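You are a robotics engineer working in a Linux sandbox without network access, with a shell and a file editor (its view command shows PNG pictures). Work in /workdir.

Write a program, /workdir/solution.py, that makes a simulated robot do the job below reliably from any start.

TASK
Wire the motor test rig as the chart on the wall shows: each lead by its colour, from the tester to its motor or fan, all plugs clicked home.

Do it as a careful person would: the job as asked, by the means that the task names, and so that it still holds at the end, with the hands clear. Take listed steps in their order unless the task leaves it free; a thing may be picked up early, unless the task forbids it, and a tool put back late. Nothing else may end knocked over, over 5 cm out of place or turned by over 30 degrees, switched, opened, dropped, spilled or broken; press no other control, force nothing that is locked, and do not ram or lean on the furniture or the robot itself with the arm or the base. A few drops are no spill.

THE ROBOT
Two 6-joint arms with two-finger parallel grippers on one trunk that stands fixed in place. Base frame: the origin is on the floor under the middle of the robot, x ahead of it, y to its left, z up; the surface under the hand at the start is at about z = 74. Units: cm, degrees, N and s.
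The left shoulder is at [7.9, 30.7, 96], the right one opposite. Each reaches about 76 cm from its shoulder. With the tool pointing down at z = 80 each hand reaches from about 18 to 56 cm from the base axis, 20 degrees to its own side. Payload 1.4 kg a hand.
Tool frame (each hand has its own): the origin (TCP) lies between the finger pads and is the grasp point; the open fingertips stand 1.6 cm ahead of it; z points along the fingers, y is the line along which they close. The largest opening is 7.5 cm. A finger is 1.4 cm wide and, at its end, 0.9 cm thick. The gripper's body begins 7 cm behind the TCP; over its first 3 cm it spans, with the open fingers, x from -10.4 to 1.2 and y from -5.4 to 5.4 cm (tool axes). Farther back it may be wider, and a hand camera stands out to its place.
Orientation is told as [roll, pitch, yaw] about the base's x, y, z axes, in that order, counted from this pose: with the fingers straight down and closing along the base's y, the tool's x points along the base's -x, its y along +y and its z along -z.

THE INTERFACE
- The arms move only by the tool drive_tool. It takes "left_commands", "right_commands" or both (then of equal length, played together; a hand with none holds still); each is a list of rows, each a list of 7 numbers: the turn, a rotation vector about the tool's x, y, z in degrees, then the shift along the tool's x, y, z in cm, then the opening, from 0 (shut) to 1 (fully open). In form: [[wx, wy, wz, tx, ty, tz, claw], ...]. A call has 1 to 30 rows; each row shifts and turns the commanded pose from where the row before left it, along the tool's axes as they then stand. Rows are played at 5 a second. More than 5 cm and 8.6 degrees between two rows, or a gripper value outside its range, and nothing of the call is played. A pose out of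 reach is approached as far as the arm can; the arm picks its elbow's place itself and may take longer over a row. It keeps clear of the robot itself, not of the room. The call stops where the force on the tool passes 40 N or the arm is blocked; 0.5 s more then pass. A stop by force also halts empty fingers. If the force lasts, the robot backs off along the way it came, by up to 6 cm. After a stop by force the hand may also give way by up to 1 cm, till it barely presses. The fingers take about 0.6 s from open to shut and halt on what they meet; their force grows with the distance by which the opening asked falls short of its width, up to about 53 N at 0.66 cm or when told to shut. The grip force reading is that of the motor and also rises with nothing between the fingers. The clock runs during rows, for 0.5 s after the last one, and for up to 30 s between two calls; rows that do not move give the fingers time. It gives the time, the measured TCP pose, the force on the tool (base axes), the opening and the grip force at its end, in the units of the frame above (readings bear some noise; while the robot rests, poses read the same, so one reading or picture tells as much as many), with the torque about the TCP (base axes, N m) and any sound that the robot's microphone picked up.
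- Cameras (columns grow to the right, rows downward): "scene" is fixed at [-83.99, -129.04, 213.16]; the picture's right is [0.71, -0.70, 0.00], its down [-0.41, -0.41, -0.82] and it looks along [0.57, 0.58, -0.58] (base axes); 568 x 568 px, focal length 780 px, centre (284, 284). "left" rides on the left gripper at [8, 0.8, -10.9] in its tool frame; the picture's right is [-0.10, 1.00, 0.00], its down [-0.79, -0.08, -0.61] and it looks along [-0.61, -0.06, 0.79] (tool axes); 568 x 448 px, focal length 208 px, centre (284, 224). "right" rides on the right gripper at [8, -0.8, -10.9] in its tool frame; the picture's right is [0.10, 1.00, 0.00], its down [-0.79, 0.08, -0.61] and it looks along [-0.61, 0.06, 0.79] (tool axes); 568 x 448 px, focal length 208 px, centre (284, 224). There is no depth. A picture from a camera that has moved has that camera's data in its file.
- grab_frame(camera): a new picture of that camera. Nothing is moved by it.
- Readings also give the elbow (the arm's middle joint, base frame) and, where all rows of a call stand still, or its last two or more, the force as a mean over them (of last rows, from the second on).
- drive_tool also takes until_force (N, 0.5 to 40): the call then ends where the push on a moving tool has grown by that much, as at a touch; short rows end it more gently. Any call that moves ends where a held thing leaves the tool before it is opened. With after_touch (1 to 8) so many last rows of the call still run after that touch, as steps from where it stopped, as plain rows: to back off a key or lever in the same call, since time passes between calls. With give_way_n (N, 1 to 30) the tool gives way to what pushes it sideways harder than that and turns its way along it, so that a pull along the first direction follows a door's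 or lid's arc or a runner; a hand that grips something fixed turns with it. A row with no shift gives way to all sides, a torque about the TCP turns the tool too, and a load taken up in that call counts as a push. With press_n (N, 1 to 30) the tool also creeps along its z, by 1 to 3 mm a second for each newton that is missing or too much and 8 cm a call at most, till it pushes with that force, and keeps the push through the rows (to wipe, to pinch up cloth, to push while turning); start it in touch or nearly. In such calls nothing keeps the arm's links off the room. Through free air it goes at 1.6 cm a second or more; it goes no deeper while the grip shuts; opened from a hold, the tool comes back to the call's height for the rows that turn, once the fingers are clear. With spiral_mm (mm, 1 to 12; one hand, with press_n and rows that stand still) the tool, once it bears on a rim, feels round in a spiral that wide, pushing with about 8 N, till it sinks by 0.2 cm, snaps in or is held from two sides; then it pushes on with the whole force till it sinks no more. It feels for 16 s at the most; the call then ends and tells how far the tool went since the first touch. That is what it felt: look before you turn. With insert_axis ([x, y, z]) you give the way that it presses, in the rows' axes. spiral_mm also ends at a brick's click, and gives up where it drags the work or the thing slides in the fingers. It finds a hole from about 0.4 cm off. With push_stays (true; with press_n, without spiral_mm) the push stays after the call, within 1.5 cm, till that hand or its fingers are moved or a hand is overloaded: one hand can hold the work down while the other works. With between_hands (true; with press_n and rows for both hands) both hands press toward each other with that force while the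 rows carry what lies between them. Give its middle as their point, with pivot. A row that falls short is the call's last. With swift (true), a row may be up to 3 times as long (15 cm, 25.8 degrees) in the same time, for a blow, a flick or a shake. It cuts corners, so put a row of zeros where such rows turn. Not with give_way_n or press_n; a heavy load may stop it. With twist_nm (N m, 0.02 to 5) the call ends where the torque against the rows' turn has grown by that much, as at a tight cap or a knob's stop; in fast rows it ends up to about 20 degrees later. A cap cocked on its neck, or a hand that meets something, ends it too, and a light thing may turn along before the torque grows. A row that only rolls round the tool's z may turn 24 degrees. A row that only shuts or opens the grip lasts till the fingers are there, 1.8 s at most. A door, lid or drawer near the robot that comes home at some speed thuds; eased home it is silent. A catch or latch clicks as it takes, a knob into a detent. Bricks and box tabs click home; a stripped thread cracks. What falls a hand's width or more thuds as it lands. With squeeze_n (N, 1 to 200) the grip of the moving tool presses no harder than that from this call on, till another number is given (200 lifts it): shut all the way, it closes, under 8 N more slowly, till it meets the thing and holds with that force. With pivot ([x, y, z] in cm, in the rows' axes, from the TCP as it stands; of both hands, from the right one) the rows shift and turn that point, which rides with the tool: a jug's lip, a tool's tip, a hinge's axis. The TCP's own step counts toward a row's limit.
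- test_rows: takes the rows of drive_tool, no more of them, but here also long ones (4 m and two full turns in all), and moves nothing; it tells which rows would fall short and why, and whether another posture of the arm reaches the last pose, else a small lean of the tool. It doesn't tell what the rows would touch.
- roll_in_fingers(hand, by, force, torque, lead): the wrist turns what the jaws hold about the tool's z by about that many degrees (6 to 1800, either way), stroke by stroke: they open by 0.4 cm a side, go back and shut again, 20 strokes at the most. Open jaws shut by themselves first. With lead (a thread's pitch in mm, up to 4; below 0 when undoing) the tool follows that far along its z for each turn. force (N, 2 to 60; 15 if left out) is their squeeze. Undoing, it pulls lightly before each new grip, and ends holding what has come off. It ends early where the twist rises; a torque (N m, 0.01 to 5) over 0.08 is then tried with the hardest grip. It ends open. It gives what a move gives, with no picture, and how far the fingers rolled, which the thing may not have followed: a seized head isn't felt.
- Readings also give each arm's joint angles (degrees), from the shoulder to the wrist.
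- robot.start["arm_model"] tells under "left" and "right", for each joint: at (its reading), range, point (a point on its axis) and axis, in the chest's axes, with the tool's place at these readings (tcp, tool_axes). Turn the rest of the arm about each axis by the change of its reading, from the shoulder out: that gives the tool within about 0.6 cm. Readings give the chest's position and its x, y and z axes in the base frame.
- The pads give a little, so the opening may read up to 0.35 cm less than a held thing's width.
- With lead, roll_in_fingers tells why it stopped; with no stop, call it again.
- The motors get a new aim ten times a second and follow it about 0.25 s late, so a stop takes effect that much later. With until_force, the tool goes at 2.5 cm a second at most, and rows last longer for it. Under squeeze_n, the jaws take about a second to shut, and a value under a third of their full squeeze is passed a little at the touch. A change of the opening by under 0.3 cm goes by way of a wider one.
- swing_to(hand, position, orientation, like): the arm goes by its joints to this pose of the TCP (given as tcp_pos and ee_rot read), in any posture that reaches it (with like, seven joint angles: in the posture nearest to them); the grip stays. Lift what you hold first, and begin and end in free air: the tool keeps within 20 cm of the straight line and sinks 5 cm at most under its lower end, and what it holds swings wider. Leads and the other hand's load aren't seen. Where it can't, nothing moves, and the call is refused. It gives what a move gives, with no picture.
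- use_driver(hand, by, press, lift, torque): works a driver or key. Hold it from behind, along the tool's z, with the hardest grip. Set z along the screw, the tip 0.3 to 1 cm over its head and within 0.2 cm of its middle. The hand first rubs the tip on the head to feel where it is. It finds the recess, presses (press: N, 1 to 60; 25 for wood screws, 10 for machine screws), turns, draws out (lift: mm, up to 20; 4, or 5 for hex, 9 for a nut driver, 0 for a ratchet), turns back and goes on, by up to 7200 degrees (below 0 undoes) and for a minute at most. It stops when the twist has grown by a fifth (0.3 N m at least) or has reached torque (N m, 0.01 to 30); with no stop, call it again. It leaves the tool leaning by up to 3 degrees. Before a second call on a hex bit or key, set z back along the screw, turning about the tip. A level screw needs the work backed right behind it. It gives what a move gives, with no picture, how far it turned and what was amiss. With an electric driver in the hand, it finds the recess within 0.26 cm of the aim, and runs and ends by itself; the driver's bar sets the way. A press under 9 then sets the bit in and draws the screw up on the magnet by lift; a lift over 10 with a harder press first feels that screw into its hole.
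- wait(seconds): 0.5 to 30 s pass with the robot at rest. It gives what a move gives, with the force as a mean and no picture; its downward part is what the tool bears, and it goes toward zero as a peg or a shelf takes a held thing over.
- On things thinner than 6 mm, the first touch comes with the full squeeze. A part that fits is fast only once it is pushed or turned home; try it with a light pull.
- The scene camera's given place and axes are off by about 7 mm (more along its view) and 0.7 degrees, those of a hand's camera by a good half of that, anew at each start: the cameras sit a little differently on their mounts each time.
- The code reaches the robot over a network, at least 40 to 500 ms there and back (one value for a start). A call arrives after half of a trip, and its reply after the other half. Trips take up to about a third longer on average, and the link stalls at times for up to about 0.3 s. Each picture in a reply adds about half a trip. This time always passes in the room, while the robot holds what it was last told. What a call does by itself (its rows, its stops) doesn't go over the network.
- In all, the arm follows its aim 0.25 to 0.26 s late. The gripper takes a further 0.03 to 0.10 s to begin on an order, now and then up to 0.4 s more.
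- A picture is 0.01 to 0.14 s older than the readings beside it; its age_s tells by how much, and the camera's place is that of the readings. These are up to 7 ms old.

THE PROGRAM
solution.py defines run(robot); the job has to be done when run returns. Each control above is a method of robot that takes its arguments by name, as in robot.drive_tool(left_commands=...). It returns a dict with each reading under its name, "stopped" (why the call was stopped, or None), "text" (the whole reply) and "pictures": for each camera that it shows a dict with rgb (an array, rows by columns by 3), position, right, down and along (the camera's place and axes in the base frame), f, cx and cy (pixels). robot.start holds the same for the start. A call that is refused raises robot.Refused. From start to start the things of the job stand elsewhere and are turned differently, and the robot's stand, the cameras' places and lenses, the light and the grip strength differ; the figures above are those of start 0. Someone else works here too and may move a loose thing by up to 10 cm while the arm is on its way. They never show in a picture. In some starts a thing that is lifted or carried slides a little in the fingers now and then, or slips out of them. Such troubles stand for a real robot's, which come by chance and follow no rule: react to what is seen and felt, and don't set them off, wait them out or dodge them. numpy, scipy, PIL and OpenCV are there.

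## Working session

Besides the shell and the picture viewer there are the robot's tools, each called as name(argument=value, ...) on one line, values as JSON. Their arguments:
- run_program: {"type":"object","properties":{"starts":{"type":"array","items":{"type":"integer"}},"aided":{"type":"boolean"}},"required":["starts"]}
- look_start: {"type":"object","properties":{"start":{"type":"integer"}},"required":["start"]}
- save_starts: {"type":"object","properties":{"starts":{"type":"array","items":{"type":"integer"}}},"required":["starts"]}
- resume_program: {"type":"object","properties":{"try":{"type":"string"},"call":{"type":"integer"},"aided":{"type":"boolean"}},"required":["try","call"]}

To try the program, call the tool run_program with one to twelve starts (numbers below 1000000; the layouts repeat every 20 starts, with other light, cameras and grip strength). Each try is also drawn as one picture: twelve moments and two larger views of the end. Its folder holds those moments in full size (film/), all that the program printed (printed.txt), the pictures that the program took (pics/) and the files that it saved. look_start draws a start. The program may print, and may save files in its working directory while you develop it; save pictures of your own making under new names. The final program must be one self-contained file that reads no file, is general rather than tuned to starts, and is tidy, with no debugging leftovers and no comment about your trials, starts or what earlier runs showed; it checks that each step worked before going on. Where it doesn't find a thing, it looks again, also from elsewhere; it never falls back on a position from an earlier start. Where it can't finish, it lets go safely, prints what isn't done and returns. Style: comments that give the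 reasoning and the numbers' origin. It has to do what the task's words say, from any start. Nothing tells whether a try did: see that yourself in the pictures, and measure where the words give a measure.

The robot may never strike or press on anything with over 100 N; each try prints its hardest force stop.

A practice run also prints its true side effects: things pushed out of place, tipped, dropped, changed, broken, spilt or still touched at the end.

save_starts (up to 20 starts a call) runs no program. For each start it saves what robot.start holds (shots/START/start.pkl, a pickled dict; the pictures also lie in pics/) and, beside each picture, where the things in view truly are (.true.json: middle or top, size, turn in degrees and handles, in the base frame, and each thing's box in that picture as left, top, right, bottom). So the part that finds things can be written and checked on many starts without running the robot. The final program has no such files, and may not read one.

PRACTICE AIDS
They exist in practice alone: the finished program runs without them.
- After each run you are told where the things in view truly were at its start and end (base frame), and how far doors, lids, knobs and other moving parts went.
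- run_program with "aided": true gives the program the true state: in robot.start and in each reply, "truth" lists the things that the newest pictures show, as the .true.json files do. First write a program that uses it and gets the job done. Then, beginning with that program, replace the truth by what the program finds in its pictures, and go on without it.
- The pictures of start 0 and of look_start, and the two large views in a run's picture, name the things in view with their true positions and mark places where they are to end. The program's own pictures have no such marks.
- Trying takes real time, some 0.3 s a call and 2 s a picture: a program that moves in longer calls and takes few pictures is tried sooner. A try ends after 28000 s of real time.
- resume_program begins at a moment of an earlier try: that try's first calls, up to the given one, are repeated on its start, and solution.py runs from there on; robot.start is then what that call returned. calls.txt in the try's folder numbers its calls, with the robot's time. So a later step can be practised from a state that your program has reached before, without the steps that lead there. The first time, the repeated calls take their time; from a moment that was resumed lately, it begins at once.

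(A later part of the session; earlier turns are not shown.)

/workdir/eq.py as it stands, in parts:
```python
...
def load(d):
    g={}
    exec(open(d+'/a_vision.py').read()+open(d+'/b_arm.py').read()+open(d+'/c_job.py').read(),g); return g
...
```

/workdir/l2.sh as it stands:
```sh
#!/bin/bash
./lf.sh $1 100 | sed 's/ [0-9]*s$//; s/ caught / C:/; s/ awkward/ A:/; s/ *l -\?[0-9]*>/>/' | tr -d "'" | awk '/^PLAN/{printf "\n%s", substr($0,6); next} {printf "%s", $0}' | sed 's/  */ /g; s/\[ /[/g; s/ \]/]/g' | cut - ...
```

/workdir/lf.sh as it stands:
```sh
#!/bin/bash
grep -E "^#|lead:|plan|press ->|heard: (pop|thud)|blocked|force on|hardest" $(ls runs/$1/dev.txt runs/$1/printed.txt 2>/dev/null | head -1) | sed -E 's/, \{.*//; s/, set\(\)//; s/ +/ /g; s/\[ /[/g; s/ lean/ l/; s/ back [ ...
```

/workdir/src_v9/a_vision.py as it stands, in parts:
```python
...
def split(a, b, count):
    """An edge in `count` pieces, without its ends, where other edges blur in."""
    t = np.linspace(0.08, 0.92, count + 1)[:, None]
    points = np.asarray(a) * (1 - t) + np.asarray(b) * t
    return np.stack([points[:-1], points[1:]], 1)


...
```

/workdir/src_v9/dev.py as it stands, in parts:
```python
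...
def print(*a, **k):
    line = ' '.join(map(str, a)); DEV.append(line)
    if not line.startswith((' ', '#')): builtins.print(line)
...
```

run_program(starts=[503,519,506,513,517,505,507,510,512,515,500,508])

```text
start 503: the program ran to its end; ended at 918 s after 665 calls; force stops 0; side effects: none; picture: runs/033_start503/film.png
truly, at the start (base frame, cm): red lead middle [24.9, -23.8, 74.3]; red plug middle [32.6, -16.0, 74.6], turned -58.0 degrees; red plug middle [35.3, -20.4, 74.6], turned -58.0 degrees; green lead middle [30.6, 7.8, 74.4]; green plug middle [39.5, 14.0, 74.6], turned -70.0 degrees; green plug middle [41.6, 9.2, 74.6], turned -69.0 degrees; blue lead middle [22.5, -34.5, 74.3]; blue plug middle [33.1, -31.7, 74.6], turned -89.0 degrees; blue plug middle [33.2, -36.9, 74.6], turned -89.0 degrees; yellow lead middle [30.7, 3.2, 74.4]; yellow plug middle [41.9, 2.0, 74.6], turned -109.0 degrees; yellow plug middle [39.3, -2.9, 74.6], turned -106.0 degrees; white lead middle [23.9, -7.0, 74.3]; white plug middle [34.7, -5.4, 74.6], turned -95.0 degrees; white plug middle [34.2, -10.6, 74.6], turned -95.0 degrees
truly, at the end (base frame, cm): red lead middle [34.8, 6.0, 76.2]; red plug middle [44.8, 13.5, 78.1], turned -89.0 degrees; red plug middle [44.8, -1.4, 78.0], turned -91.0 degrees; green lead middle [34.6, 0.4, 76.1]; green plug middle [44.8, 6.0, 78.0], turned -90.0 degrees; green plug middle [44.8, -5.1, 78.1], turned -90.0 degrees; blue lead middle [36.3, -16.0, 76.3]; blue plug middle [44.7, -23.4, 78.0], turned -92.0 degrees; blue plug middle [44.8, -8.8, 78.0], turned -90.0 degrees; yellow lead middle [36.6, -21.2, 76.5]; yellow plug middle [44.9, -30.0, 78.0], turned -90.0 degrees; yellow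 plug middle [44.8, -12.5, 78.0], turned -88.0 degrees; white lead middle [35.5, -26.4, 76.0]; white plug middle [44.8, -16.3, 78.0], turned -87.0 degrees; white plug middle [44.8, -36.5, 78.1], turned -91.0 degrees; folded orange t-shirt middle [14.1, -66.6, 77.1], turned -89.0 degrees
All ten plugs are clicked home.
rig [45.27 -9.54 78.34 -1.08] real 1293 cpu 56

start 519: the program ran to its end; ended at 7411 s after 5444 calls; force stops 3, the hardest at 43 N; side effects: none; picture: runs/033_start519/film.png
truly, at the start (base frame, cm): red lead middle [26.9, -10.1, 74.4]; red plug middle [37.1, -6.3, 74.6], turned -84.0 degrees; red plug middle [37.7, -11.4, 74.6], turned -84.0 degrees; green lead middle [21.0, 23.4, 74.3]; green plug middle [31.9, 24.4, 74.6], turned -99.0 degrees; green plug middle [31.1, 19.3, 74.6], turned -99.0 degrees; blue lead middle [16.2, -12.5, 74.2]; blue plug middle [27.1, -11.8, 74.6], turned -100.0 degrees; blue plug middle [26.3, -16.9, 74.6], turned -100.0 degrees; yellow lead middle [25.4, 14.9, 74.3]; yellow plug middle [35.9, 11.7, 74.6], turned -121.0 degrees; yellow plug middle [33.2, 7.2, 74.6], turned -121.0 degrees; white lead middle [32.2, 2.9, 74.3]; white plug middle [42.1, 8.2, 74.6], turned -85.0 degrees; white plug middle [42.6, 3.0, 74.6], turned -85.0 degrees
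truly, at the end (base frame, cm): red lead middle [33.1, 17.6, 75.2]; red plug middle [37.4, 32.5, 75.0], turned -33.0 degrees; red plug middle [44.6, 8.8, 77.8], turned -97.0 degrees; green lead middle [34.6, 11.2, 76.0]; green plug middle [44.8, 16.0, 78.0], turned -90.0 degrees; green plug middle [44.8, 4.9, 78.1], turned -90.0 degrees; blue lead middle [35.8, -5.3, 77.4]; blue plug middle [44.8, 1.2, 78.1], turned 91.0 degrees; blue plug middle [44.7, -13.4, 78.1], turned 88.0 degrees; yellow lead middle [31.7, -11.1, 75.6]; yellow plug middle [32.8, 4.5, 74.8], turned 30.0 degrees; yellow plug middle [44.7, -19.9, 78.1], turned -94.0 degrees; white lead middle [31.1, -20.7, 74.3]; white plug middle [39.7, -9.5, 74.6], turned -73.0 degrees; white plug middle [41.4, -27.3, 74.6], turned -81.0 degrees; folded orange t-shirt middle [14.1, -56.6, 77.1], turned -89.0 degrees
blue lead: the plug didn't click home
blue lead: the plug sits askew in the fingers
blue lead: the plug didn't click home
white lead: the hand didn't get down to the plug
white lead: the hand didn't get down to the plug
white lead: the plug didn't click home
blue lead: the fingers didn't close on the cable alone
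red lead: the fingers didn't close on the plug alone
red lead: the plug isn't as it was
red lead: the plug isn't as it was
red lead: the plug isn't as it was
red lead: the plug isn't as it was
red lead: the plug isn't as it was
red lead: the plug isn't as it was
red lead: the plug isn't as it was
red lead: the fingers didn't close on the plug alone
yellow lead: the fingers didn't close on the plug alone
yellow lead: the plug isn't as it was
yellow lead: the plug isn't as it was
yellow lead: the plug isn't as it was
yellow lead: the fingers didn't close on the cable alone
yellow lead: the plug isn't as it was
Not plugged in: tester X, tester E, tester FAN, load X, load FAN
rig [45.48  1.86 78.21  1.32] real 10441 cpu 641

start 506: the program ran to its end; ended at 665 s after 431 calls; force stops 0; side effects: none; picture: runs/033_start506/film.png
truly, at the start (base frame, cm): red lead middle [21.4, -7.9, 74.4]; red plug middle [31.7, -3.6, 74.6], turned -82.0 degrees; red plug middle [32.2, -9.7, 74.6], turned -85.0 degrees; green lead middle [28.2, 14.2, 74.4]; green plug middle [38.9, 17.2, 74.6], turned -86.0 degrees; green plug middle [38.6, 13.2, 74.6], turned -80.0 degrees; blue lead middle [26.0, -32.0, 74.3]; blue plug middle [35.8, -27.2, 74.6], turned -78.0 degrees; blue plug middle [36.9, -32.2, 74.6], turned -78.0 degrees; yellow lead middle [29.3, 9.1, 74.3]; yellow plug middle [40.1, 7.0, 74.6], turned -113.0 degrees; yellow plug middle [37.9, 2.5, 74.6], turned -113.0 degrees; white lead middle [28.8, -3.2, 74.3]; white plug middle [39.7, -3.9, 74.6], turned -107.0 degrees; white plug middle [38.2, -8.9, 74.6], turned -102.0 degrees
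truly, at the end (base frame, cm): red lead middle [34.8, 11.0, 76.3]; red plug middle [44.8, 18.5, 78.0], turned -90.0 degrees; red plug middle [44.8, 3.6, 78.1], turned -91.0 degrees; green lead middle [34.6, 5.4, 76.1]; green plug middle [44.8, 11.0, 78.0], turned -90.0 degrees; green plug middle [44.8, -0.1, 78.1], turned -90.0 degrees; blue lead middle [36.3, -11.1, 76.4]; blue plug middle [44.7, -18.4, 78.1], turned -92.0 degrees; blue plug middle [44.8, -3.9, 78.1], turned -89.0 degrees; yellow lead middle [36.2, -16.1, 76.8]; yellow plug middle [44.8, -25.0, 77.9], turned -90.0 degrees; yellow plug middle [44.8, -7.5, 78.1], turned -89.0 degrees; white lead middle [35.5, -21.1, 76.1]; white plug middle [44.8, -11.2, 78.1], turned -89.0 degrees; white plug middle [44.7, -31.4, 78.0], turned -95.0 degrees; folded orange t-shirt middle [14.0, -61.6, 77.1], turned -89.0 degrees
All ten plugs are clicked home.
rig [47.43 -2.21 78.03  2.19] real 954 cpu 38

start 513: the program ran to its end; ended at 814 s after 574 calls; force stops 0; side effects: none; picture: runs/033_start513/film.png
truly, at the start (base frame, cm): red lead middle [24.0, -22.9, 74.3]; red plug middle [33.1, -16.8, 74.6], turned -70.0 degrees; red plug middle [34.9, -21.7, 74.6], turned -70.0 degrees; green lead middle [18.7, 17.8, 74.3]; green plug middle [29.5, 16.3, 74.6], turned -112.0 degrees; green plug middle [27.6, 11.5, 74.6], turned -112.0 degrees; blue lead middle [15.7, -25.4, 74.4]; blue plug middle [26.0, -29.0, 74.6], turned -123.0 degrees; blue plug middle [23.1, -33.4, 74.6], turned -123.0 degrees; yellow lead middle [25.9, 6.9, 74.3]; yellow plug middle [36.0, 11.8, 74.6], turned -86.0 degrees; yellow plug middle [36.4, 6.7, 74.6], turned -86.0 degrees; white lead middle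 [25.1, -6.8, 74.3]; white plug middle [35.1, -2.2, 74.6], turned -79.0 degrees; white plug middle [36.1, -7.3, 74.6], turned -79.0 degrees
truly, at the end (base frame, cm): red lead middle [29.9, 6.2, 75.8]; red plug middle [39.8, 13.5, 78.0], turned -90.0 degrees; red plug middle [39.7, -1.4, 77.8], turned -91.0 degrees; green lead middle [30.6, 0.5, 76.2]; green plug middle [39.9, -5.1, 78.0], turned -90.0 degrees; green plug middle [39.7, 5.9, 78.0], turned -88.0 degrees; blue lead middle [29.9, -16.3, 76.0]; blue plug middle [39.8, -8.8, 78.0], turned -90.0 degrees; blue plug middle [39.9, -23.5, 78.0], turned -90.0 degrees; yellow lead middle [31.4, -21.3, 77.2]; yellow plug middle [39.8, -30.0, 77.9], turned -90.0 degrees; yellow plug middle [39.8, -12.5, 78.0], turned -89.0 degrees; white lead middle [32.0, -26.3, 76.6]; white plug middle [39.8, -36.4, 78.0], turned -92.0 degrees; white plug middle [39.8, -16.2, 78.0], turned -88.0 degrees; folded orange t-shirt middle [9.1, -66.6, 77.1], turned -89.0 degrees
All ten plugs are clicked home.
rig [39.86 -8.63 78.34  0.16] real 1149 cpu 46

start 517: the program ran to its end; ended at 602 s after 404 calls; force stops 0; side effects: none; picture: runs/033_start517/film.png
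truly, at the start (base frame, cm): red lead middle [26.1, -14.7, 74.3]; red plug middle [35.4, -8.9, 74.6], turned -72.0 degrees; red plug middle [37.0, -13.9, 74.6], turned -72.0 degrees; green lead middle [16.1, 21.1, 74.3]; green plug middle [26.9, 22.8, 74.6], turned -95.0 degrees; green plug middle [26.4, 17.6, 74.6], turned -95.0 degrees; blue lead middle [26.2, -29.6, 74.3]; blue plug middle [35.7, -24.1, 74.6], turned -74.0 degrees; blue plug middle [37.1, -29.1, 74.6], turned -74.0 degrees; yellow lead middle [24.5, 10.0, 74.3]; yellow plug middle [33.8, 15.9, 74.6], turned -72.0 degrees; yellow plug middle [35.4, 10.9, 74.6], turned -72.0 degrees; white lead middle [25.1, 0.2, 74.3]; white plug middle [35.3, 4.1, 74.6], turned -83.0 degrees; white plug middle [36.0, -1.0, 74.6], turned -83.0 degrees
truly, at the end (base frame, cm): red lead middle [29.9, 16.5, 76.2]; red plug middle [39.7, 23.6, 78.0], turned -95.0 degrees; red plug middle [39.8, 8.6, 78.0], turned -90.0 degrees; green lead middle [29.5, 10.5, 76.2]; green plug middle [39.7, 16.0, 78.1], turned -90.0 degrees; green plug middle [39.7, 4.9, 78.1], turned -90.0 degrees; blue lead middle [31.2, -6.3, 76.4]; blue plug middle [39.7, -13.4, 78.1], turned -92.0 degrees; blue plug middle [39.8, 1.1, 78.1], turned -87.0 degrees; yellow lead middle [31.5, -11.2, 76.4]; yellow plug middle [39.8, -20.0, 77.9], turned -90.0 degrees; yellow plug middle [39.8, -2.5, 78.0], turned -89.0 degrees; white lead middle [31.9, -16.2, 76.9]; white plug middle [39.8, -26.4, 78.1], turned -92.0 degrees; white plug middle [39.8, -6.2, 78.0], turned -89.0 degrees; folded orange t-shirt middle [9.0, -56.6, 77.1], turned -89.0 degrees
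All ten plugs are clicked home.
rig [41.74 -0.22 78.22 -2.53] real 833 cpu 29

start 505: the program ran to its end; ended at 603 s after 425 calls; force stops 0; side effects: none; picture: runs/033_start505/film.png
truly, at the start (base frame, cm): red lead middle [25.1, -10.8, 74.3]; red plug middle [35.5, -6.8, 74.6], turned -81.0 degrees; red plug middle [35.9, -11.9, 74.6], turned -82.0 degrees; green lead middle [15.1, 14.6, 74.1]; green plug middle [25.9, 16.9, 74.6], turned -92.0 degrees; green plug middle [25.4, 11.5, 74.6], turned -91.0 degrees; blue lead middle [30.4, -19.0, 74.3]; blue plug middle [40.9, -20.0, 74.6], turned -111.0 degrees; blue plug middle [39.9, -25.2, 74.6], turned -113.0 degrees; yellow lead middle [31.7, 15.6, 74.3]; yellow plug middle [42.5, 17.5, 74.6], turned -94.0 degrees; yellow plug middle [42.3, 12.3, 74.6], turned -94.0 degrees; white lead middle [30.3, 7.1, 74.3]; white plug middle [41.3, 8.0, 74.6], turned -101.0 degrees; white plug middle [40.3, 2.9, 74.6], turned -101.0 degrees
truly, at the end (base frame, cm): red lead middle [36.2, 16.1, 76.4]; red plug middle [44.8, 8.6, 78.0], turned -90.0 degrees; red plug middle [44.8, 23.5, 78.0], turned -89.0 degrees; green lead middle [35.6, 10.4, 76.0]; green plug middle [44.8, 4.9, 78.0], turned -90.0 degrees; green plug middle [44.7, 16.0, 77.8], turned -88.0 degrees; blue lead middle [36.3, -6.0, 76.3]; blue plug middle [44.8, -13.4, 78.0], turned -92.0 degrees; blue plug middle [44.8, 1.2, 78.0], turned -89.0 degrees; yellow lead middle [36.7, -11.2, 76.3]; yellow plug middle [44.9, -20.0, 78.0], turned -90.0 degrees; yellow plug middle [44.8, -2.5, 78.0], turned -88.0 degrees; white lead middle [36.6, -16.4, 77.4]; white plug middle [44.9, -26.5, 78.0], turned -90.0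 degrees; white plug middle [44.8, -6.2, 78.0], turned -88.0 degrees; folded orange t-shirt middle [14.1, -56.6, 77.1], turned -89.0 degrees
All ten plugs are clicked home.
rig [45.53  2.13 78.2   1.6 ] real 889 cpu 35

start 507: the program ran to its end; ended at 626 s after 478 calls; force stops 0; side effects: none; picture: runs/033_start507/film.png
truly, at the start (base frame, cm): red lead middle [29.1, -13.0, 74.3]; red plug middle [40.0, -11.8, 74.6], turned -97.0 degrees; red plug middle [39.3, -17.0, 74.6], turned -97.0 degrees; green lead middle [29.7, 19.7, 74.3]; green plug middle [39.3, 24.9, 74.6], turned -75.0 degrees; green plug middle [40.6, 19.9, 74.6], turned -75.0 degrees; blue lead middle [21.5, -18.9, 74.3]; blue plug middle [32.2, -21.5, 74.6], turned -117.0 degrees; blue plug middle [29.8, -26.1, 74.6], turned -117.0 degrees; yellow lead middle [24.6, 11.9, 74.3]; yellow plug middle [35.3, 9.5, 74.6], turned -117.0 degrees; yellow plug middle [33.0, 4.8, 74.6], turned -117.0 degrees; white lead middle [27.7, -2.5, 74.3]; white plug middle [38.2, 0.7, 74.6], turned -87.0 degrees; white plug middle [38.4, -4.5, 74.6], turned -87.0 degrees
truly, at the end (base frame, cm): red lead middle [36.1, 11.1, 76.5]; red plug middle [44.8, 3.6, 78.1], turned -91.0 degrees; red plug middle [44.8, 18.5, 78.0], turned -88.0 degrees; green lead middle [34.6, 5.3, 76.2]; green plug middle [44.8, 11.0, 78.1], turned -90.0 degrees; green plug middle [44.8, -0.1, 78.0], turned -90.0 degrees; blue lead middle [36.4, -11.0, 76.3]; blue plug middle [44.8, -18.4, 78.0], turned -91.0 degrees; blue plug middle [44.8, -3.8, 78.1], turned -89.0 degrees; yellow lead middle [36.5, -16.3, 76.4]; yellow plug middle [44.8, -25.0, 77.9], turned -91.0 degrees; yellow plug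 middle [44.8, -7.6, 78.0], turned -87.0 degrees; white lead middle [37.0, -21.4, 76.8]; white plug middle [44.8, -11.3, 78.0], turned -87.0 degrees; folded orange t-shirt middle [14.1, -61.6, 77.1], turned -89.0 degrees; folded orange t-shirt middle [14.4, -61.2, 75.0], turned -91.0 degrees
All ten plugs are clicked home.
rig [47.32 -4.35 77.95 -0.37] real 903 cpu 33

start 510: the program ran to its end; ended at 544 s after 375 calls; force stops 0; side effects: none; picture: runs/033_start510/film.png
truly, at the start (base frame, cm): red lead middle [26.6, -5.8, 74.4]; red plug middle [36.7, -10.1, 74.6], turned -125.0 degrees; red plug middle [33.5, -14.4, 74.6], turned -128.0 degrees; green lead middle [27.5, 23.1, 74.3]; green plug middle [38.4, 24.2, 74.6], turned -98.0 degrees; green plug middle [37.7, 19.1, 74.6], turned -98.0 degrees; blue lead middle [30.0, -18.4, 74.3]; blue plug middle [40.9, -15.5, 74.6], turned -103.0 degrees; blue plug middle [39.8, -20.6, 74.6], turned -103.0 degrees; yellow lead middle [26.9, 13.8, 74.3]; yellow plug middle [37.8, 14.7, 74.6], turned -99.0 degrees; yellow plug middle [37.0, 9.6, 74.6], turned -99.0 degrees; white lead middle [30.2, -5.6, 74.4]; white plug middle [39.5, 0.2, 74.6], turned -73.0 degrees; white plug middle [41.1, -4.8, 74.6], turned -71.0 degrees
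truly, at the end (base frame, cm): red lead middle [34.8, 16.0, 76.5]; red plug middle [44.7, 8.6, 78.1], turned 89.0 degrees; red plug middle [44.8, 23.5, 78.0], turned 90.0 degrees; green lead middle [34.6, 10.4, 76.1]; green plug middle [44.8, 16.0, 78.0], turned -90.0 degrees; green plug middle [44.8, 4.9, 78.0], turned -90.0 degrees; blue lead middle [35.2, -7.4, 76.1]; blue plug middle [44.8, 1.2, 78.0], turned -90.0 degrees; blue plug middle [44.8, -13.5, 78.0], turned -90.0 degrees; yellow lead middle [36.7, -11.2, 76.3]; yellow plug middle [44.9, -20.0, 78.0], turned -90.0 degrees; yellow plug middle [44.8, -2.5, 78.0], turned -88.0 degrees; white lead middle [35.4, -16.2, 76.5]; white plug middle [44.8, -6.2, 78.0], turned -90.0 degrees; white plug middle [44.7, -26.4, 78.0], turned -92.0 degrees; folded orange t-shirt middle [14.1, -56.6, 77.1], turned -89.0 degrees
All ten plugs are clicked home.
rig [45.67  1.7  78.35  1.2 ] real 755 cpu 30

start 512: the program ran to its end; ended at 680 s after 499 calls; force stops 0; side effects: none; picture: runs/033_start512/film.png
truly, at the start (base frame, cm): red lead middle [29.4, -11.4, 74.3]; red plug middle [40.2, -13.0, 74.6], turned -112.0 degrees; red plug middle [38.3, -17.8, 74.6], turned -112.0 degrees; green lead middle [27.6, 23.7, 74.3]; green plug middle [38.5, 23.3, 74.6], turned -106.0 degrees; green plug middle [37.1, 18.3, 74.6], turned -106.0 degrees; blue lead middle [25.2, -21.8, 74.3]; blue plug middle [35.2, -26.3, 74.6], turned -128.0 degrees; blue plug middle [32.0, -30.4, 74.6], turned -128.0 degrees; yellow lead middle [31.0, 3.8, 74.3]; yellow plug middle [41.3, 7.5, 74.6], turned -82.0 degrees; yellow plug middle [41.9, 2.3, 74.6], turned -83.0 degrees; white lead middle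 [31.6, -3.5, 74.3]; white plug middle [42.5, -1.4, 74.6], turned -94.0 degrees; white plug middle [42.0, -6.6, 74.6], turned -94.0 degrees
truly, at the end (base frame, cm): red lead middle [36.1, 11.3, 76.3]; red plug middle [44.8, 3.7, 78.0], turned -94.0 degrees; red plug middle [44.8, 18.5, 78.0], turned -89.0 degrees; green lead middle [34.5, 5.4, 76.0]; green plug middle [44.7, 11.0, 78.0], turned -90.0 degrees; green plug middle [44.7, -0.1, 78.0], turned -91.0 degrees; blue lead middle [36.3, -11.1, 76.1]; blue plug middle [44.8, -18.4, 78.0], turned -92.0 degrees; blue plug middle [44.8, -3.8, 77.9], turned -89.0 degrees; yellow lead middle [36.5, -16.2, 76.6]; yellow plug middle [44.8, -25.0, 78.1], turned -91.0 degrees; yellow plug middle [44.8, -7.5, 78.0], turned -88.0 degrees; white lead middle [36.6, -21.3, 76.8]; white plug middle [44.8, -31.4, 78.0], turned -93.0 degrees; white plug middle [44.8, -11.3, 77.9], turned -88.0 degrees; folded orange t-shirt middle [14.1, -61.6, 77.1], turned -89.0 degrees
All ten plugs are clicked home.
rig [44.98 -3.5  78.25  0.08] real 997 cpu 41

start 515: the program ran to its end; ended at 816 s after 525 calls; force stops 0; side effects: none; picture: runs/033_start515/film.png
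truly, at the start (base frame, cm): red lead middle [31.2, -10.0, 74.3]; red plug middle [41.3, -14.1, 74.6], turned -126.0 degrees; red plug middle [38.3, -18.3, 74.6], turned -126.0 degrees; green lead middle [28.2, 20.5, 74.3]; green plug middle [38.5, 24.1, 74.6], turned -85.0 degrees; green plug middle [39.0, 18.9, 74.6], turned -85.0 degrees; blue lead middle [22.6, -23.7, 74.3]; blue plug middle [33.5, -25.2, 74.6], turned -111.0 degrees; blue plug middle [31.5, -30.0, 74.6], turned -111.0 degrees; yellow lead middle [22.1, 4.3, 74.4]; yellow plug middle [33.0, 8.1, 74.6], turned -79.0 degrees; yellow plug middle [32.4, 2.5, 74.8], turned -83.0 degrees; white lead middle [27.8, 0.2, 74.3]; white plug middle [38.5, -1.2, 74.6], turned -112.0 degrees; white plug middle [36.9, -6.2, 74.6], turned -111.0 degrees
truly, at the end (base frame, cm): red lead middle [36.1, 11.2, 76.5]; red plug middle [44.8, 3.7, 78.0], turned -94.0 degrees; red plug middle [44.8, 18.4, 78.1], turned -88.0 degrees; green lead middle [34.6, 5.4, 76.2]; green plug middle [44.8, 11.0, 78.1], turned -90.0 degrees; green plug middle [44.7, -0.1, 78.1], turned -90.0 degrees; blue lead middle [34.9, -11.3, 75.9]; blue plug middle [44.8, -3.9, 78.0], turned -87.0 degrees; blue plug middle [44.8, -18.5, 78.0], turned -90.0 degrees; yellow lead middle [36.7, -16.4, 76.5]; yellow plug middle [44.8, -25.0, 77.9], turned -90.0 degrees; yellow plug middle [44.8, -7.5, 78.0], turned -89.0 degrees; white lead middle [35.5, -21.2, 76.1]; white plug middle [44.8, -11.2, 78.1], turned -88.0 degrees; folded orange t-shirt middle [14.0, -61.6, 77.1], turned -89.0 degrees; folded orange t-shirt middle [14.3, -61.2, 75.0], turned -91.0 degrees
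All ten plugs are clicked home.
rig [46.1  -3.74 78.13  0.18] real 1076 cpu 45

start 500: the program ran to its end; ended at 813 s after 539 calls; force stops 0; side effects: none; picture: runs/033_start500/film.png
truly, at the start (base frame, cm): red lead middle [28.6, -24.0, 74.4]; red plug middle [37.9, -19.1, 74.6], turned -83.0 degrees; red plug middle [40.2, -25.2, 74.6], turned -84.0 degrees; green lead middle [26.5, 14.6, 74.3]; green plug middle [37.4, 14.2, 74.6], turned -106.0 degrees; green plug middle [36.0, 9.2, 74.6], turned -106.0 degrees; blue lead middle [28.0, -28.3, 74.4]; blue plug middle [38.4, -31.3, 74.6], turned -120.0 degrees; blue plug middle [36.1, -35.8, 74.6], turned -119.0 degrees; yellow lead middle [36.0, -1.2, 74.3]; yellow plug middle [46.1, 3.3, 74.6], turned -79.0 degrees; yellow plug middle [46.7, -1.8, 74.6], turned -79.0 degrees; white lead middle [34.0, -8.9, 74.4]; white plug middle [44.5, -9.0, 74.6], turned -106.0 degrees; white plug middle [44.2, -13.4, 74.6], turned -106.0 degrees
truly, at the end (base frame, cm): red lead middle [41.2, 6.1, 76.5]; red plug middle [49.8, -1.4, 78.0], turned -90.0 degrees; red plug middle [49.8, 13.5, 78.1], turned -89.0 degrees; green lead middle [39.6, 0.4, 76.1]; green plug middle [49.8, 6.0, 78.0], turned -90.0 degrees; green plug middle [49.8, -5.1, 78.0], turned -91.0 degrees; blue lead middle [39.9, -16.0, 76.0]; blue plug middle [49.8, -8.8, 78.0], turned -89.0 degrees; blue plug middle [49.8, -23.5, 78.0], turned -91.0 degrees; yellow lead middle [41.5, -21.1, 76.5]; yellow plug middle [49.7, -29.9, 77.9], turned -92.0 degrees; yellow plug middle [49.8, -12.5, 78.0], turned -89.0 degrees; white lead middle [41.5, -26.1, 76.9]; white plug middle [49.8, -36.3, 78.0], turned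 -96.0 degrees; white plug middle [49.8, -16.2, 78.0], turned -89.0 degrees; folded orange t-shirt middle [19.0, -66.6, 77.1], turned -89.0 degrees
All ten plugs are clicked home.
rig [50.46 -9.3  78.21 -1.04] real 1101 cpu 44

start 508: the program ran to its end; ended at 979 s after 568 calls; force stops 0; side effects: none; picture: runs/033_start508/film.png
truly, at the start (base frame, cm): red lead middle [29.3, -23.8, 74.3]; red plug middle [36.8, -16.1, 74.6], turned -63.0 degrees; red plug middle [39.9, -20.4, 74.6], turned -58.0 degrees; green lead middle [24.4, 0.3, 74.3]; green plug middle [33.5, 6.3, 74.6], turned -70.0 degrees; green plug middle [35.2, 1.4, 74.6], turned -70.0 degrees; blue lead middle [24.9, -27.1, 74.4]; blue plug middle [35.9, -25.9, 74.6], turned -97.0 degrees; blue plug middle [35.0, -30.9, 74.6], turned -94.0 degrees; yellow lead middle [35.5, 3.2, 74.4]; yellow plug middle [44.7, 9.6, 74.6], turned -76.0 degrees; yellow plug middle [46.0, 4.6, 74.6], turned -76.0 degrees; white lead middle [36.2, -4.7, 74.3]; white plug middle [47.1, -4.9, 74.6], turned -105.0 degrees; white plug middle [45.8, -9.9, 74.6], turned -105.0 degrees
truly, at the end (base frame, cm): red lead middle [41.2, 6.1, 76.5]; red plug middle [49.8, -1.4, 78.1], turned -90.0 degrees; red plug middle [49.8, 13.5, 78.1], turned -89.0 degrees; green lead middle [40.7, 0.5, 76.3]; green plug middle [49.8, -5.1, 78.0], turned -90.0 degrees; green plug middle [49.8, 6.0, 78.0], turned -89.0 degrees; blue lead middle [41.3, -16.0, 76.3]; blue plug middle [49.8, -23.4, 78.0], turned -92.0 degrees; blue plug middle [49.8, -8.9, 78.1], turned -88.0 degrees; yellow lead middle [41.5, -21.0, 76.6]; yellow plug middle [49.8, -29.9, 78.0], turned -91.0 degrees; yellow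 plug middle [49.8, -12.5, 78.0], turned -88.0 degrees; white lead middle [40.5, -26.5, 76.1]; white plug middle [49.7, -16.3, 78.1], turned -88.0 degrees; white plug middle [49.7, -36.4, 78.1], turned -94.0 degrees; folded orange t-shirt middle [19.1, -66.6, 77.1], turned -89.0 degrees
All ten plugs are clicked home.
rig [ 49.6  -11.06  78.72  -3.25] real 1275 cpu 52
```

```bash
cd /workdir && diff -r src src_v9 && echo same && ./l2.sh 033_start519 150 > /tmp/519.txt; wc -l /tmp/519.txt; head -75 /tmp/519.txt
```

```text
same
164 /tmp/519.txt

(white, -30) C:br rb A: w #18 hoist <right white [-3 6 -3] [2 -2 6]> -30
(red, 31) C:br rb A: #46 hoist <left red [-8 -7 -3] [1 -2 6]> 31
(blue, None) C:gy yg A: #80 shift <right blue [-19 -18 -3] [-1 -2 -8]> -18
(blue, None) C:awkward #106 plug_in <left blue [-9 -6 -3] [-3 -1 -4]> (tester, Z) OK
(blue, None) C:gy yg A: #140 plug_in <right blue [-11 -17 -3] [-0 -0 -58]> (load, Z) OK
(white, None) C:gy yg A: #172 plug_in <right white [-9 -23 -3] [0 1 -13]> (tester, FAN) OK
(white, None) C:gy yg A: #204 plug_in <right white [-9 -27 -2] [2 -1 -60]> (load, FAN) { #226 stopped in row 1 (right hand): the arm was blocked; the 
(white, None) C:gy yg A: #281 unplug <right white [-1 -27 0] [0 0 0]> (load, FAN) { #293 heard: pop}
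(white, -28) C:gy yg A: w #312 hoist <right white [-8 -27 -3] [2 -2 -44]> -28 { #321 heard: pop} #333 inspect
(blue, None) C:gy yg A: #376 unplug <right blue [-1 -14 0] [0 0 0]> (load, Z) { #388 heard: pop}
(blue, -15) C:awkward b #407 hoist <right blue [-7 -15 -3] [3 -3 -47]> -15 { #416 heard: pop} #428 inspect
(blue, None) C:awkward #441 plug_in <right blue [-8 -14 -3] [-1 -5 -14]> (tester, Z) no no no no !! the plug didnt click home #509 inspect
(blue, None) C:awkward #521 plug_in <left blue [-8 0 -3] [1 -2 6]> (tester, Z) OK #543 inspect
(blue, -17) C:gy yg A: b #559 hoist <right blue [-7 -17 -3] [2 -0 -26]> -17 { #568 heard: pop} #580 inspect
(yellow, 8) C:gy yg A: #590 hoist <left yellow [-12 6 -3] [5 -2 -31]> 8 #611 inspect
(blue, None) C:awkward #623 plug_in <right blue [-9 -17 -3] [-0 -5 -19]> (tester, Z) !! the plug sits askew in the fingers #637 inspect
(blue, None) C:awkward #648 shift <right blue [-8 -16 -3] [-1 -7 -9]> -14 #662 inspect
(blue, None) C:wb_ A: #673 plug_in <right blue [-9 -21 -3] [-1 5 43]> (load, Z) OK #697 inspect
(blue, -13) C:awkward b #712 hoist <right blue [-4 -13 -3] [0 -5 -54]> -13 { #723 heard: pop} #735 inspect
(blue, None) C:awkward #747 plug_in <left blue [-8 -9 -3] [-2 1 -9]> (tester, Z) OK #773 inspect
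(blue, -14) C:awkward b #789 hoist <right blue [-5 -13 -3] [-1 -1 -20]> -14 { #798 heard: pop} #810 inspect
(blue, None) C:awkward b #823 plug_in <right blue [-3 -17 -3] [-0 8 6]> (tester, Z) OK #845 inspect
(blue, None) C:awkward b #862 shift <right blue [-7 -15 -2] [92 -3 -43]> -14
(blue, None) C:awkward b #892 plug_in <right blue [-3 -13 -3] [-0 -1 5]> (tester, Z) no { #911 heard: pop} no no no !! the plug didnt click home #956 
(white, None) C:yb_ A: b #969 plug_in <right white [-8 -31 -3] [-0 6 21]> (load, FAN) OK #990 inspect
(white, -26) C:yb_ A: bw #1005 hoist <right white [-4 -25 -3] [-0 -1 -57]> -26 { #1008 stopped in row 7 (right hand): the force on the tool changed by
(white, -26) C:yb_ A: bw #1023 hoist <right white [-4 -25 -3] [-0 -1 -56]> -26 { #1032 heard: pop} #1044 inspect
(white, None) C:yb_ A: b #1055 plug_in <right white [-8 -20 -3] [-1 -2 18]> (load, FAN) OK #1077 inspect
(white, -14) C:yb_ A: bw #1092 hoist <right white [-8 -13 -3] [-5 -2 -4]> -14 { #1101 heard: pop} #1113 inspect
(white, None) C:yb_ A: b #1122 plug_in <right white [-9 -10 -3] [-2 8 -18]> (tester, FAN) OK #1145 inspect
(white, None) C:yb_ A: bw #1160 plug_in <right white [-6 -15 -3] [-1 -4 18]> (tester, FAN) { #1176 heard: pop} no OK #1196 inspect
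(white, None) C:bw_ yb_ yw_ A: bw #1211 shift <right white [-2 -7 -2] [0 -5 -53] l -18 turn 180> -7 { #1216 stopped in row 4 (right hand): the force o
(white, None) C:bw_ yb_ yw_ A: bw #1231 tug <right white [-7 -7 -3] [0 0 -11]> [-6 1 1] { #1235 stopped in row 2 (right hand): the force on the tool c
(white, None) C:yb_ yw_ A: bw #1249 plug_in <right white [-7 -7 -3] [-2 -2 8]> (load, FAN) OK #1271 inspect
(white, None) C:yb_ A: bw #1286 shift <right white [-3 -9 -3] [-2 -6 12]> -7
(white, None) C:yb_ A: bw #1313 plug_in <right white [-8 -7 -3] [-1 -5 29]> (tester, FAN) no no no no !! the plug didnt click home
(white, None) C:yb_ A: bw #1394 plug_in <right white [-8 -6 -3] [-1 -5 32]> (tester, FAN) OK
(white, None) C:yb_ A: b #1451 tug <right white [-6 -26 -3] [0 0 -29]> [-6 3 1] { #1457 heard: pop} #1459 inspect
(blue, None) C:yb_ A: bw #1474 plug_in <right blue [-8 -1 -3] [-1 -1 -10]> (load, Z) OK
(white, None) C:awkward #1510 plug_in <right white [-7 -25 -2] [0 -0 -20]> (load, FAN) OK
(white, None) C:awkward #1561 tug <right white [-9 -24 -3] [0 0 -22]> [-6 2 1] { #1567 heard: pop} #1569 inspect
(white, None) C:awkward #1584 plug_in <right white [-7 -25 -2] [0 -1 -20]> (load, FAN) OK
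(white, None) C:awkward #1640 tug <right white [-4 -9 -3] [0 0 37]> [-5 -4 1] { #1646 heard: pop | stopped in row 5 (right hand): the force on the too
(white, None) C:awkward w #1664 plug_in <right white [-2 -7 -3] [-2 -2 17]> (tester, FAN) OK
(white, None) C:awkward #1722 tug <right white [-13 -23 -3] [0 0 -39]> [-5 4 1] { #1728 the right forearm lt on something, up to 12 N | heard: pop} #1
(white, None) C:awkward b #1749 plug_in <right white [-8 -27 -3] [-0 -0 -29]> (load, FAN) OK
(yellow, None) C:awkward b #1784 plug_in <right yellow [-6 5 -3] [-1 -1 12]> (tester, E) OK
(yellow, None) C:awkward b #1819 plug_in <right yellow [-9 11 -3] [-1 -1 40]> (load, E) OK
(green, None) C:awkward b #1855 shift <left green [-13 23 -3] [1 -1 -9]> 23
(green, None) C:awkward b #1882 plug_in <left green [-10 14 -3] [2 -2 -26]> (tester, Y) OK
(green, None) C:awkward b #1916 plug_in <left green [-8 20 -3] [-3 -0 45]> (load, Y) OK
(red, None) C:awkward b #1951 plug_in <left red [-8 26 -3] [1 -2 -19]> (load, X) OK
(red, None) C:awkward b #1985 plug_in <left red [-7 35 -3] [-0 -0 29]> (tester, X) OK
(blue, None) C:awkward #2020 tug <right blue [-9 -3 -3] [0 0 18]> [-4 -1 1]
(blue, None) C:awkward #2040 plug_in <left blue [-7 -1 -3] [-2 -1 11]> (tester, Z) OK
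(blue, None) C:awkward #2072 tug <right blue [-4 -12 -3] [0 0 -15]> [-6 1 1] { #2075 heard: pop} !! the fingers didnt close on the cable alone #2079 i
(yellow, None) C:awkward #2120 unplug <right yellow [-1 -21 0] [0 0 0]> (load, E) { #2132 heard: pop}
(yellow, -36) C:awkward y #2149 hoist <right yellow [-8 -21 -3] [5 2 -59]> -36 { #2158 heard: pop} #2170 inspect
(red, None) C:awkward y #2204 unplug <left red [-1 7 0] [0 0 0]> (tester, X) { #2216 heard: pop}
(red, 23) C:awkward ry #2235 hoist <left red [-8 8 -4] [1 4 -57]> 23 { #2244 heard: pop} #2256 inspect
(red, 24) C:awkward ry #2277 hoist <left red [-10 27 -4] [-0 -5 33]> 24
(red, 23) C:awkward ry #2311 hoist <left red [-8 16 -3] [-1 -1 7]> 23
(red, None) C:awkward ry #2345 plug_in <left red [-8 19 -3] [-1 -1 13]> (tester, X) OK
(red, None) C:awkward y #2391 plug_in <left red [-8 22 -3] [-1 4 67]> (load, X) !! the fingers didnt close on the plug alone
(red, None) C:awkward y #2415 shift <left red [-8 22 -3] [-1 4 73]> 22
(red, None) C:awkward y #2442 plug_in <left red [-7 21 -3] [-0 1 63]> (load, X) !! the plug isnt as it was
(red, None) C:awkward y #2457 unplug <left red [-1 7 0] [0 0 0]> (tester, X) { #2469 heard: pop}
(red, None) C:awkward ry #2490 plug_in <left red [-8 9 -4] [0 -0 -5]> (tester, X) OK
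(red, None) C:awkward y #2525 plug_in <left red [-8 21 -3] [-1 2 56]> (load, X) !! the plug isnt as it was
(red, None) C:awkward y #2540 unplug <left red [-1 7 0] [0 0 0]> (tester, X) { #2552 heard: pop}
(red, None) C:awkward ry #2573 plug_in <left red [-8 9 -4] [-0 1 -1]> (tester, X) OK
(red, None) C:awkward y #2616 tug <left red [-13 17 -3] [0 0 31]> [-5 -3 1]
(red, None) C:awkward y #2639 shift <left red [-13 18 -3] [-2 0 73]> 22
(red, None) C:awkward y #2666 shift <left red [-14 22 -3] [-2 4 79]> 22
```

View /workdir/runs/033_start519/film.png

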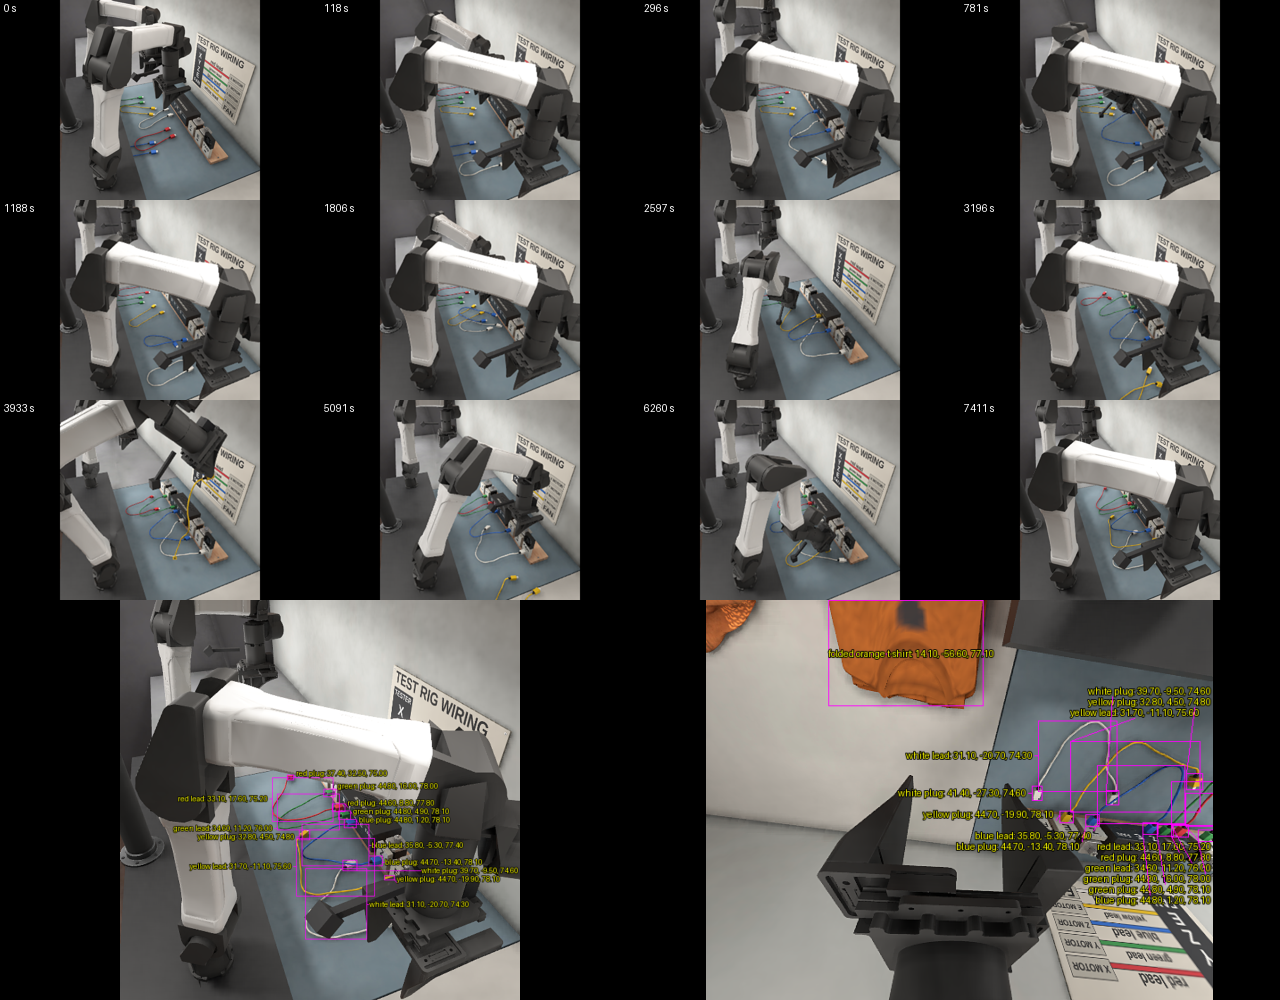

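```bash
cd /workdir && awk '/^#204 t/,/^#441 t/' runs/033_start519/dev.txt | grep -v "follow\|look \|check_hold\|ways \|arc ->\|rear " | cut -c1-250
```

```text
#204 t303 plug_in <right white [ -9.83 -27.9   -2.65] [  2.6  -1.8 -60.1] s0.53 lean 50.0 back 1.9 turn 0> ('load', 'FAN')
  #212 pick -> held [0.09 0.   0.04] [ 0.  -0.2  0. ] width 1.47
   #226  stopped in row 1 (right hand): the arm was blocked; the commanded pose is now the measured one
  #226 press -> False tip [  0.94 -27.82   0.05]
   #227  heard: pop
   #236  heard: snap
  #237 press -> True tip [  0.86 -27.8    0.03]
#239 t356 inspect
  #243 offset -> ('tester', 'FAN') 0.19 True
  #243 offset -> ('tester', 'Z') 0.09 True
  #246 offset -> ('load', 'FAN') 0.14 True
  #246 offset -> ('load', 'Z') 0.01 True
  #258 survey -> 5 views r(-8,27,-19 s0.6) r(-9,35,-6 s0.6) g(-15,18,-9 s0.6) g(-14,23,-9 s0.6) y(-10,11,-31 s0.7) y(-13,6,-31 s0.6)
  #258 plan -> ('white', None) caught gy yg awkward  0s
  #280 survey -> 10 views w(1,-12,133 s0.2)
#281 t412 unplug <right white [ -1.1  -27.87   0.  ] [0. 0. 0.] s0.00 lean 50.0 back 1.9 turn 0> ('load', 'FAN')
   #293  heard: pop
  #311 survey -> 5 views r(-8,27,-20 s0.5) r(-9,35,-7 s0.5) g(-14,23,-9 s0.6) g(-15,18,-9 s0.6) y(-10,11,-31 s0.7) y(-13,6,-31 s0.6) w(-9,-28,-44 s0.5)
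  #311 plan -> ('white', -28) caught gy yg awkward w 0s
#312 t446 hoist <right white [ -8.63 -27.57  -3.06] [  2.1  -2.1 -44.1] s0.52 lean 40 back 0.9 turn 0> -28
  #320 pick -> held [-0.02  0.   -0.27] [0. 0. 0.] width 1.44
   #321  heard: pop
#333 t484 inspect
  #336 offset -> ('tester', 'Z') 0.09 True
  #339 offset -> ('load', 'Z') 0.06 True
  #351 survey -> 5 views r(-8,27,-19 s0.6) r(-9,35,-7 s0.6) g(-15,18,-9 s0.6) g(-14,23,-9 s0.6) y(-10,11,-31 s0.7) y(-13,6,-31 s0.5) w(-8,-27,-21 s0.5) w(-9,-32,20 s0.4)
  #351 plan -> ('blue', None) caught gy yg awkward  0s
  #374 survey -> 10 views 
#376 t544 unplug <right blue [ -1.1  -14.76   0.  ] [0. 0. 0.] s0.00 lean 50.0 back 1.9 turn 0> ('load', 'Z')
   #388  heard: pop
  #406 survey -> 5 views r(-8,27,-19 s0.6) r(-9,35,-6 s0.5) g(-15,18,-10 s0.4) g(-14,24,-12 s0.4) b(-8,-15,-47 s0.6) y(-13,6,-32 s0.5) y(-10,10,-33 s0.4) w(-9,-31,22 s0.3) w(-8,-27,-19 s0.3)
  #406 plan -> ('blue', -15) caught  awkward b 0s
#407 t579 hoist <right blue [ -7.98 -15.04  -3.63] [  3.8  -3.6 -47.4] s0.57 lean 40 back 0.9 turn 0> -15
  #415 pick -> held [ 0.01  0.   -0.24] [ 0.  -0.2  0. ] width 1.46
   #416  heard: pop
#428 t617 inspect
  #439 survey -> 4 views r(-8,27,-20 s0.5) r(-9,35,-7 s0.5) g(-15,18,-10 s0.4) g(-14,23,-10 s0.4) b(-9,-19,16 s0.5) b(-8,-14,-14 s0.5) y(-10,10,-32 s0.5) y(-13,6,-31 s0.4) w(-8,-27,-20 s0.4) w(-9,-31,20 s0.4)
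  #439 plan -> ('blue', None) caught  awkward  0s
#441 t636 plug_in <right blue [ -8.05 -14.14  -3.42] [ -1.6  -5.6 -14.1] s0.47 lean 50.0 back 1.9 turn 0> ('tester', 'Z')
```

```bash
cd /workdir && grep -n "heard" runs/033_start519/dev.txt | cut -c1-120 | head -30; grep -c "heard" runs/033_start519/dev.txt
```

```text
60:   #125  heard: snap
76:   #160  heard: snap
92:   #192  heard: snap
110:   #227  heard: pop
114:   #236  heard: snap
130:   #293  heard: pop
142:   #321  heard: pop
156:   #388  heard: pop
168:   #416  heard: pop
215:   #540  heard: snap
229:   #568  heard: pop
286:   #694  heard: snap
301:   #723  heard: pop
321:   #770  heard: snap
335:   #798  heard: pop
352:   #842  heard: snap
387:   #911  heard: pop
418:   #987  heard: snap
442:   #1032  heard: pop
459:   #1074  heard: snap
473:   #1101  heard: pop
490:   #1142  heard: snap
507:   #1176  heard: pop
512:   #1193  heard: snap
535:   #1237  heard: pop
553:   #1268  heard: snap
610:   #1413  heard: snap
619:   #1457  heard: pop
640:   #1494  heard: snap
656:   #1529  heard: snap
97
```

```bash
cd /workdir && python3 - <<'EOF'
import pickle,glob,re,numpy as np
L=pickle.load(open('runs/033_start519/log.pkl','rb'))
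for e in L:
    if 220<=e['n']<=228:
        r=e['r']; print(e['n'],e['name'],len(e['kw'].get('right_commands',[])),r.get('t'),r.get('right_tcp_pos'),r.get('right_wrist_force'),repr(r.get('heard')),(r.get('stopped') or '')[:60], 'snap' in r['text'])
print()
fine=[]
for f in sorted(glob.glob('runs/0[23]*_start*/dev.txt')):
    if '033_start519' in f: continue
    T=open(f).read().split('\n'); pop=False; cur=None; mode=''
    for l in T+['#end t0 x']:
        if re.match(r'#\S+ t\d+ ',l) or 'survey ->' in l:
            if cur is not None:
                if cur[0]: print(f[5:17],cur[1],sorted(cur[2],reverse=True)[:3])
                else: fine+=cur[2]
                cur=None
            if ' inspect' in l: cur=[pop,l.split()[0],[]]; pop=False
            elif re.match(r'#\S+ t\d+ ',l): mode=l.split()[2]
        if 'heard' in l and 'pop' in l and mode!='unplug': pop=True
        m=re.search(r'offset -> .*\) (\S+)',l)
        if m and cur is not None: cur[2].append(float(m[1]))
fine=np.array(fine); print(len(fine),np.isinf(fine).sum(),np.percentile(fine[np.isfinite(fine)],[50,90,99,99.9,100]))
EOF
```

```text
220 drive_tool 1 323.9 [42.09, -26.54, 79.43] [-2.0, -0.3, 0.8] None  False
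221 drive_tool 8 326.1 [42.78, -26.49, 79.24] [-6.8, -0.4, 7.6] None  False
222 drive_tool 9 328.5 [43.36, -26.54, 79.37] [-8.7, 0.1, 2.7] None  False
223 drive_tool 9 331.0 [43.58, -26.44, 79.49] [-6.2, -0.2, -1.4] None  False
224 drive_tool 12 334.0 [43.79, -26.5, 79.68] [-13.1, 1.3, -3.9] None  False
225 drive_tool 14 337.4 [44.02, -26.48, 79.92] [-19.1, 0.9, -9.7] None  False
226 drive_tool 21 338.1 [43.38, -26.5, 79.42] [5.0, 0.5, -4.3] None stopped in row 1 (right hand): the arm was blocked; the comm False
227 drive_tool 5 339.7 [41.18, -26.46, 79.82] [1.6, -0.3, -2.6] 'pop'  False
228 grab_frame 0 None None None None  False

020_start37/ #495 []
022_start122 #545 []
024_start214 #626 []
024_start214 #793 []
027_start408 #669 [inf, 0.31, 0.2]
027_start419 #640 [inf, 0.23, 0.12]
027_start419 #731 [inf, 0.15, 0.14]
027_start426 #752 [inf, 0.5, 0.44]
027_start426 #781 [0.49, 0.48, 0.29]
027_start426 #868 [inf, 0.45, 0.1]
027_start426 #997 [inf, 0.44, 0.1]
027_start426 #1033 [inf, inf, 0.23]
027_start426 #1466 [inf, 0.31, 0.23]
027_start426 #1580 [inf, 0.3, 0.25]
027_start426 #1634 [inf, 0.24, 0.24]
031_start417 #1052 [0.49, 0.23, 0.14]
031_start417 #1592 [0.46, 0.27, 0.15]
031_start417 #1725 [inf, 0.3, 0.28]
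031_start417 #1930 [inf, 0.43, 0.14]
032_start426 #628 [inf, 0.1, 0.06]
032_start426 #976 [inf, 0.23, 0.16]
033_start503 #175 [inf]
733 19 [0.09    0.22    0.35    0.40287 0.41   ]
```

```bash
cd /workdir && grep -c "arm was blocked" runs/0[23]*_start*/dev.txt | grep -v ":0" | tr '\n' ' '; echo; grep -h -A1 "arm was blocked" runs/0[23]*_start*/dev.txt | cut -c1-110 | head -40; for s in 503 500 513 508 515; do echo $s; ./l2.sh 033_start$s 140 | grep -c .; done
```

```text
runs/020_start20/dev.txt:5 runs/020_start37/dev.txt:1 runs/020_start39/dev.txt:4 runs/021_start108/dev.txt:4 runs/021_start115/dev.txt:8 runs/022_start122/dev.txt:4 runs/022_start127/dev.txt:1 runs/022_start132/dev.txt:1 runs/022_start133/dev.txt:4 runs/024_start208/dev.txt:1 runs/027_start406/dev.txt:3 runs/027_start426/dev.txt:2 runs/030_start403/dev.txt:1 runs/031_start426/dev.txt:1 runs/033_start500/dev.txt:1 runs/033_start519/dev.txt:1 
   #390  stopped in row 8 (left hand): the arm was blocked; the commanded pose is now the measured one
  #391 press -> False tip [ 0.41 22.35 -0.46]
--
   #507  stopped in row 9 (right hand): the arm was blocked (hand on something outside); the commanded pose is
  #508 press -> False tip [  0.86 -27.99  -0.18]
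--
   #521  stopped in row 11 (right hand): the arm was blocked (hand on something outside); the commanded pose i
  #522 press -> False tip [  0.84 -27.98  -0.04]
--
   #535  stopped in row 8 (right hand): the arm was blocked; the commanded pose is now the measured one
  #536 press -> False tip [  0.68 -27.73  -0.03]
--
   #549  stopped in row 7 (right hand): the arm was blocked; the commanded pose is now the measured one
  #550 press -> False tip [  0.72 -28.29   0.04]
--
   #299  stopped in row 10 (right hand): the arm was blocked (hand on something outside); the commanded pose i
  #300 press -> False tip [  0.74 -21.29   0.03]
--
   #181  the right forearm leant on something, up to 41 N | stopped in row 8 (right hand): the arm was blocked
yellow lead: the hand was stopped on its way
--
   #369  the right forearm leant on something, up to 46 N | hardest press of base, trunk or arm so far: 46 N |
yellow lead: the hand was stopped on its way
--
   #506  right hand out of reach, approached as far as the arm can: row 10 (row 10: joint 4 at its end (1 is a
yellow lead: the hand was stopped on its way
--
   #564  the right forearm leant on something, up to 38 N | stopped in row 2 (right hand): the arm was blocked
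   #565  the right forearm leant on something, up to 10 N
--
   #226  stopped in row 10 (right hand): the arm was blocked (hand on something outside); the commanded pose i
  #227 press -> False tip [  0.78 -27.79  -0.06]
--
   #240  stopped in row 10 (right hand): the arm was blocked (hand on something outside); the commanded pose i
  #241 press -> False tip [  0.55 -27.89  -0.29]
--
   #254  stopped in row 9 (right hand): the arm was blocked; the commanded pose is now the measured one
  #255 press -> False tip [  0.45 -27.7   -0.13]
--
   #268  stopped in row 9 (right hand): the arm was blocked; the commanded pose is now the measured one
503
23
500
16
513
21
508
19
515
19
```

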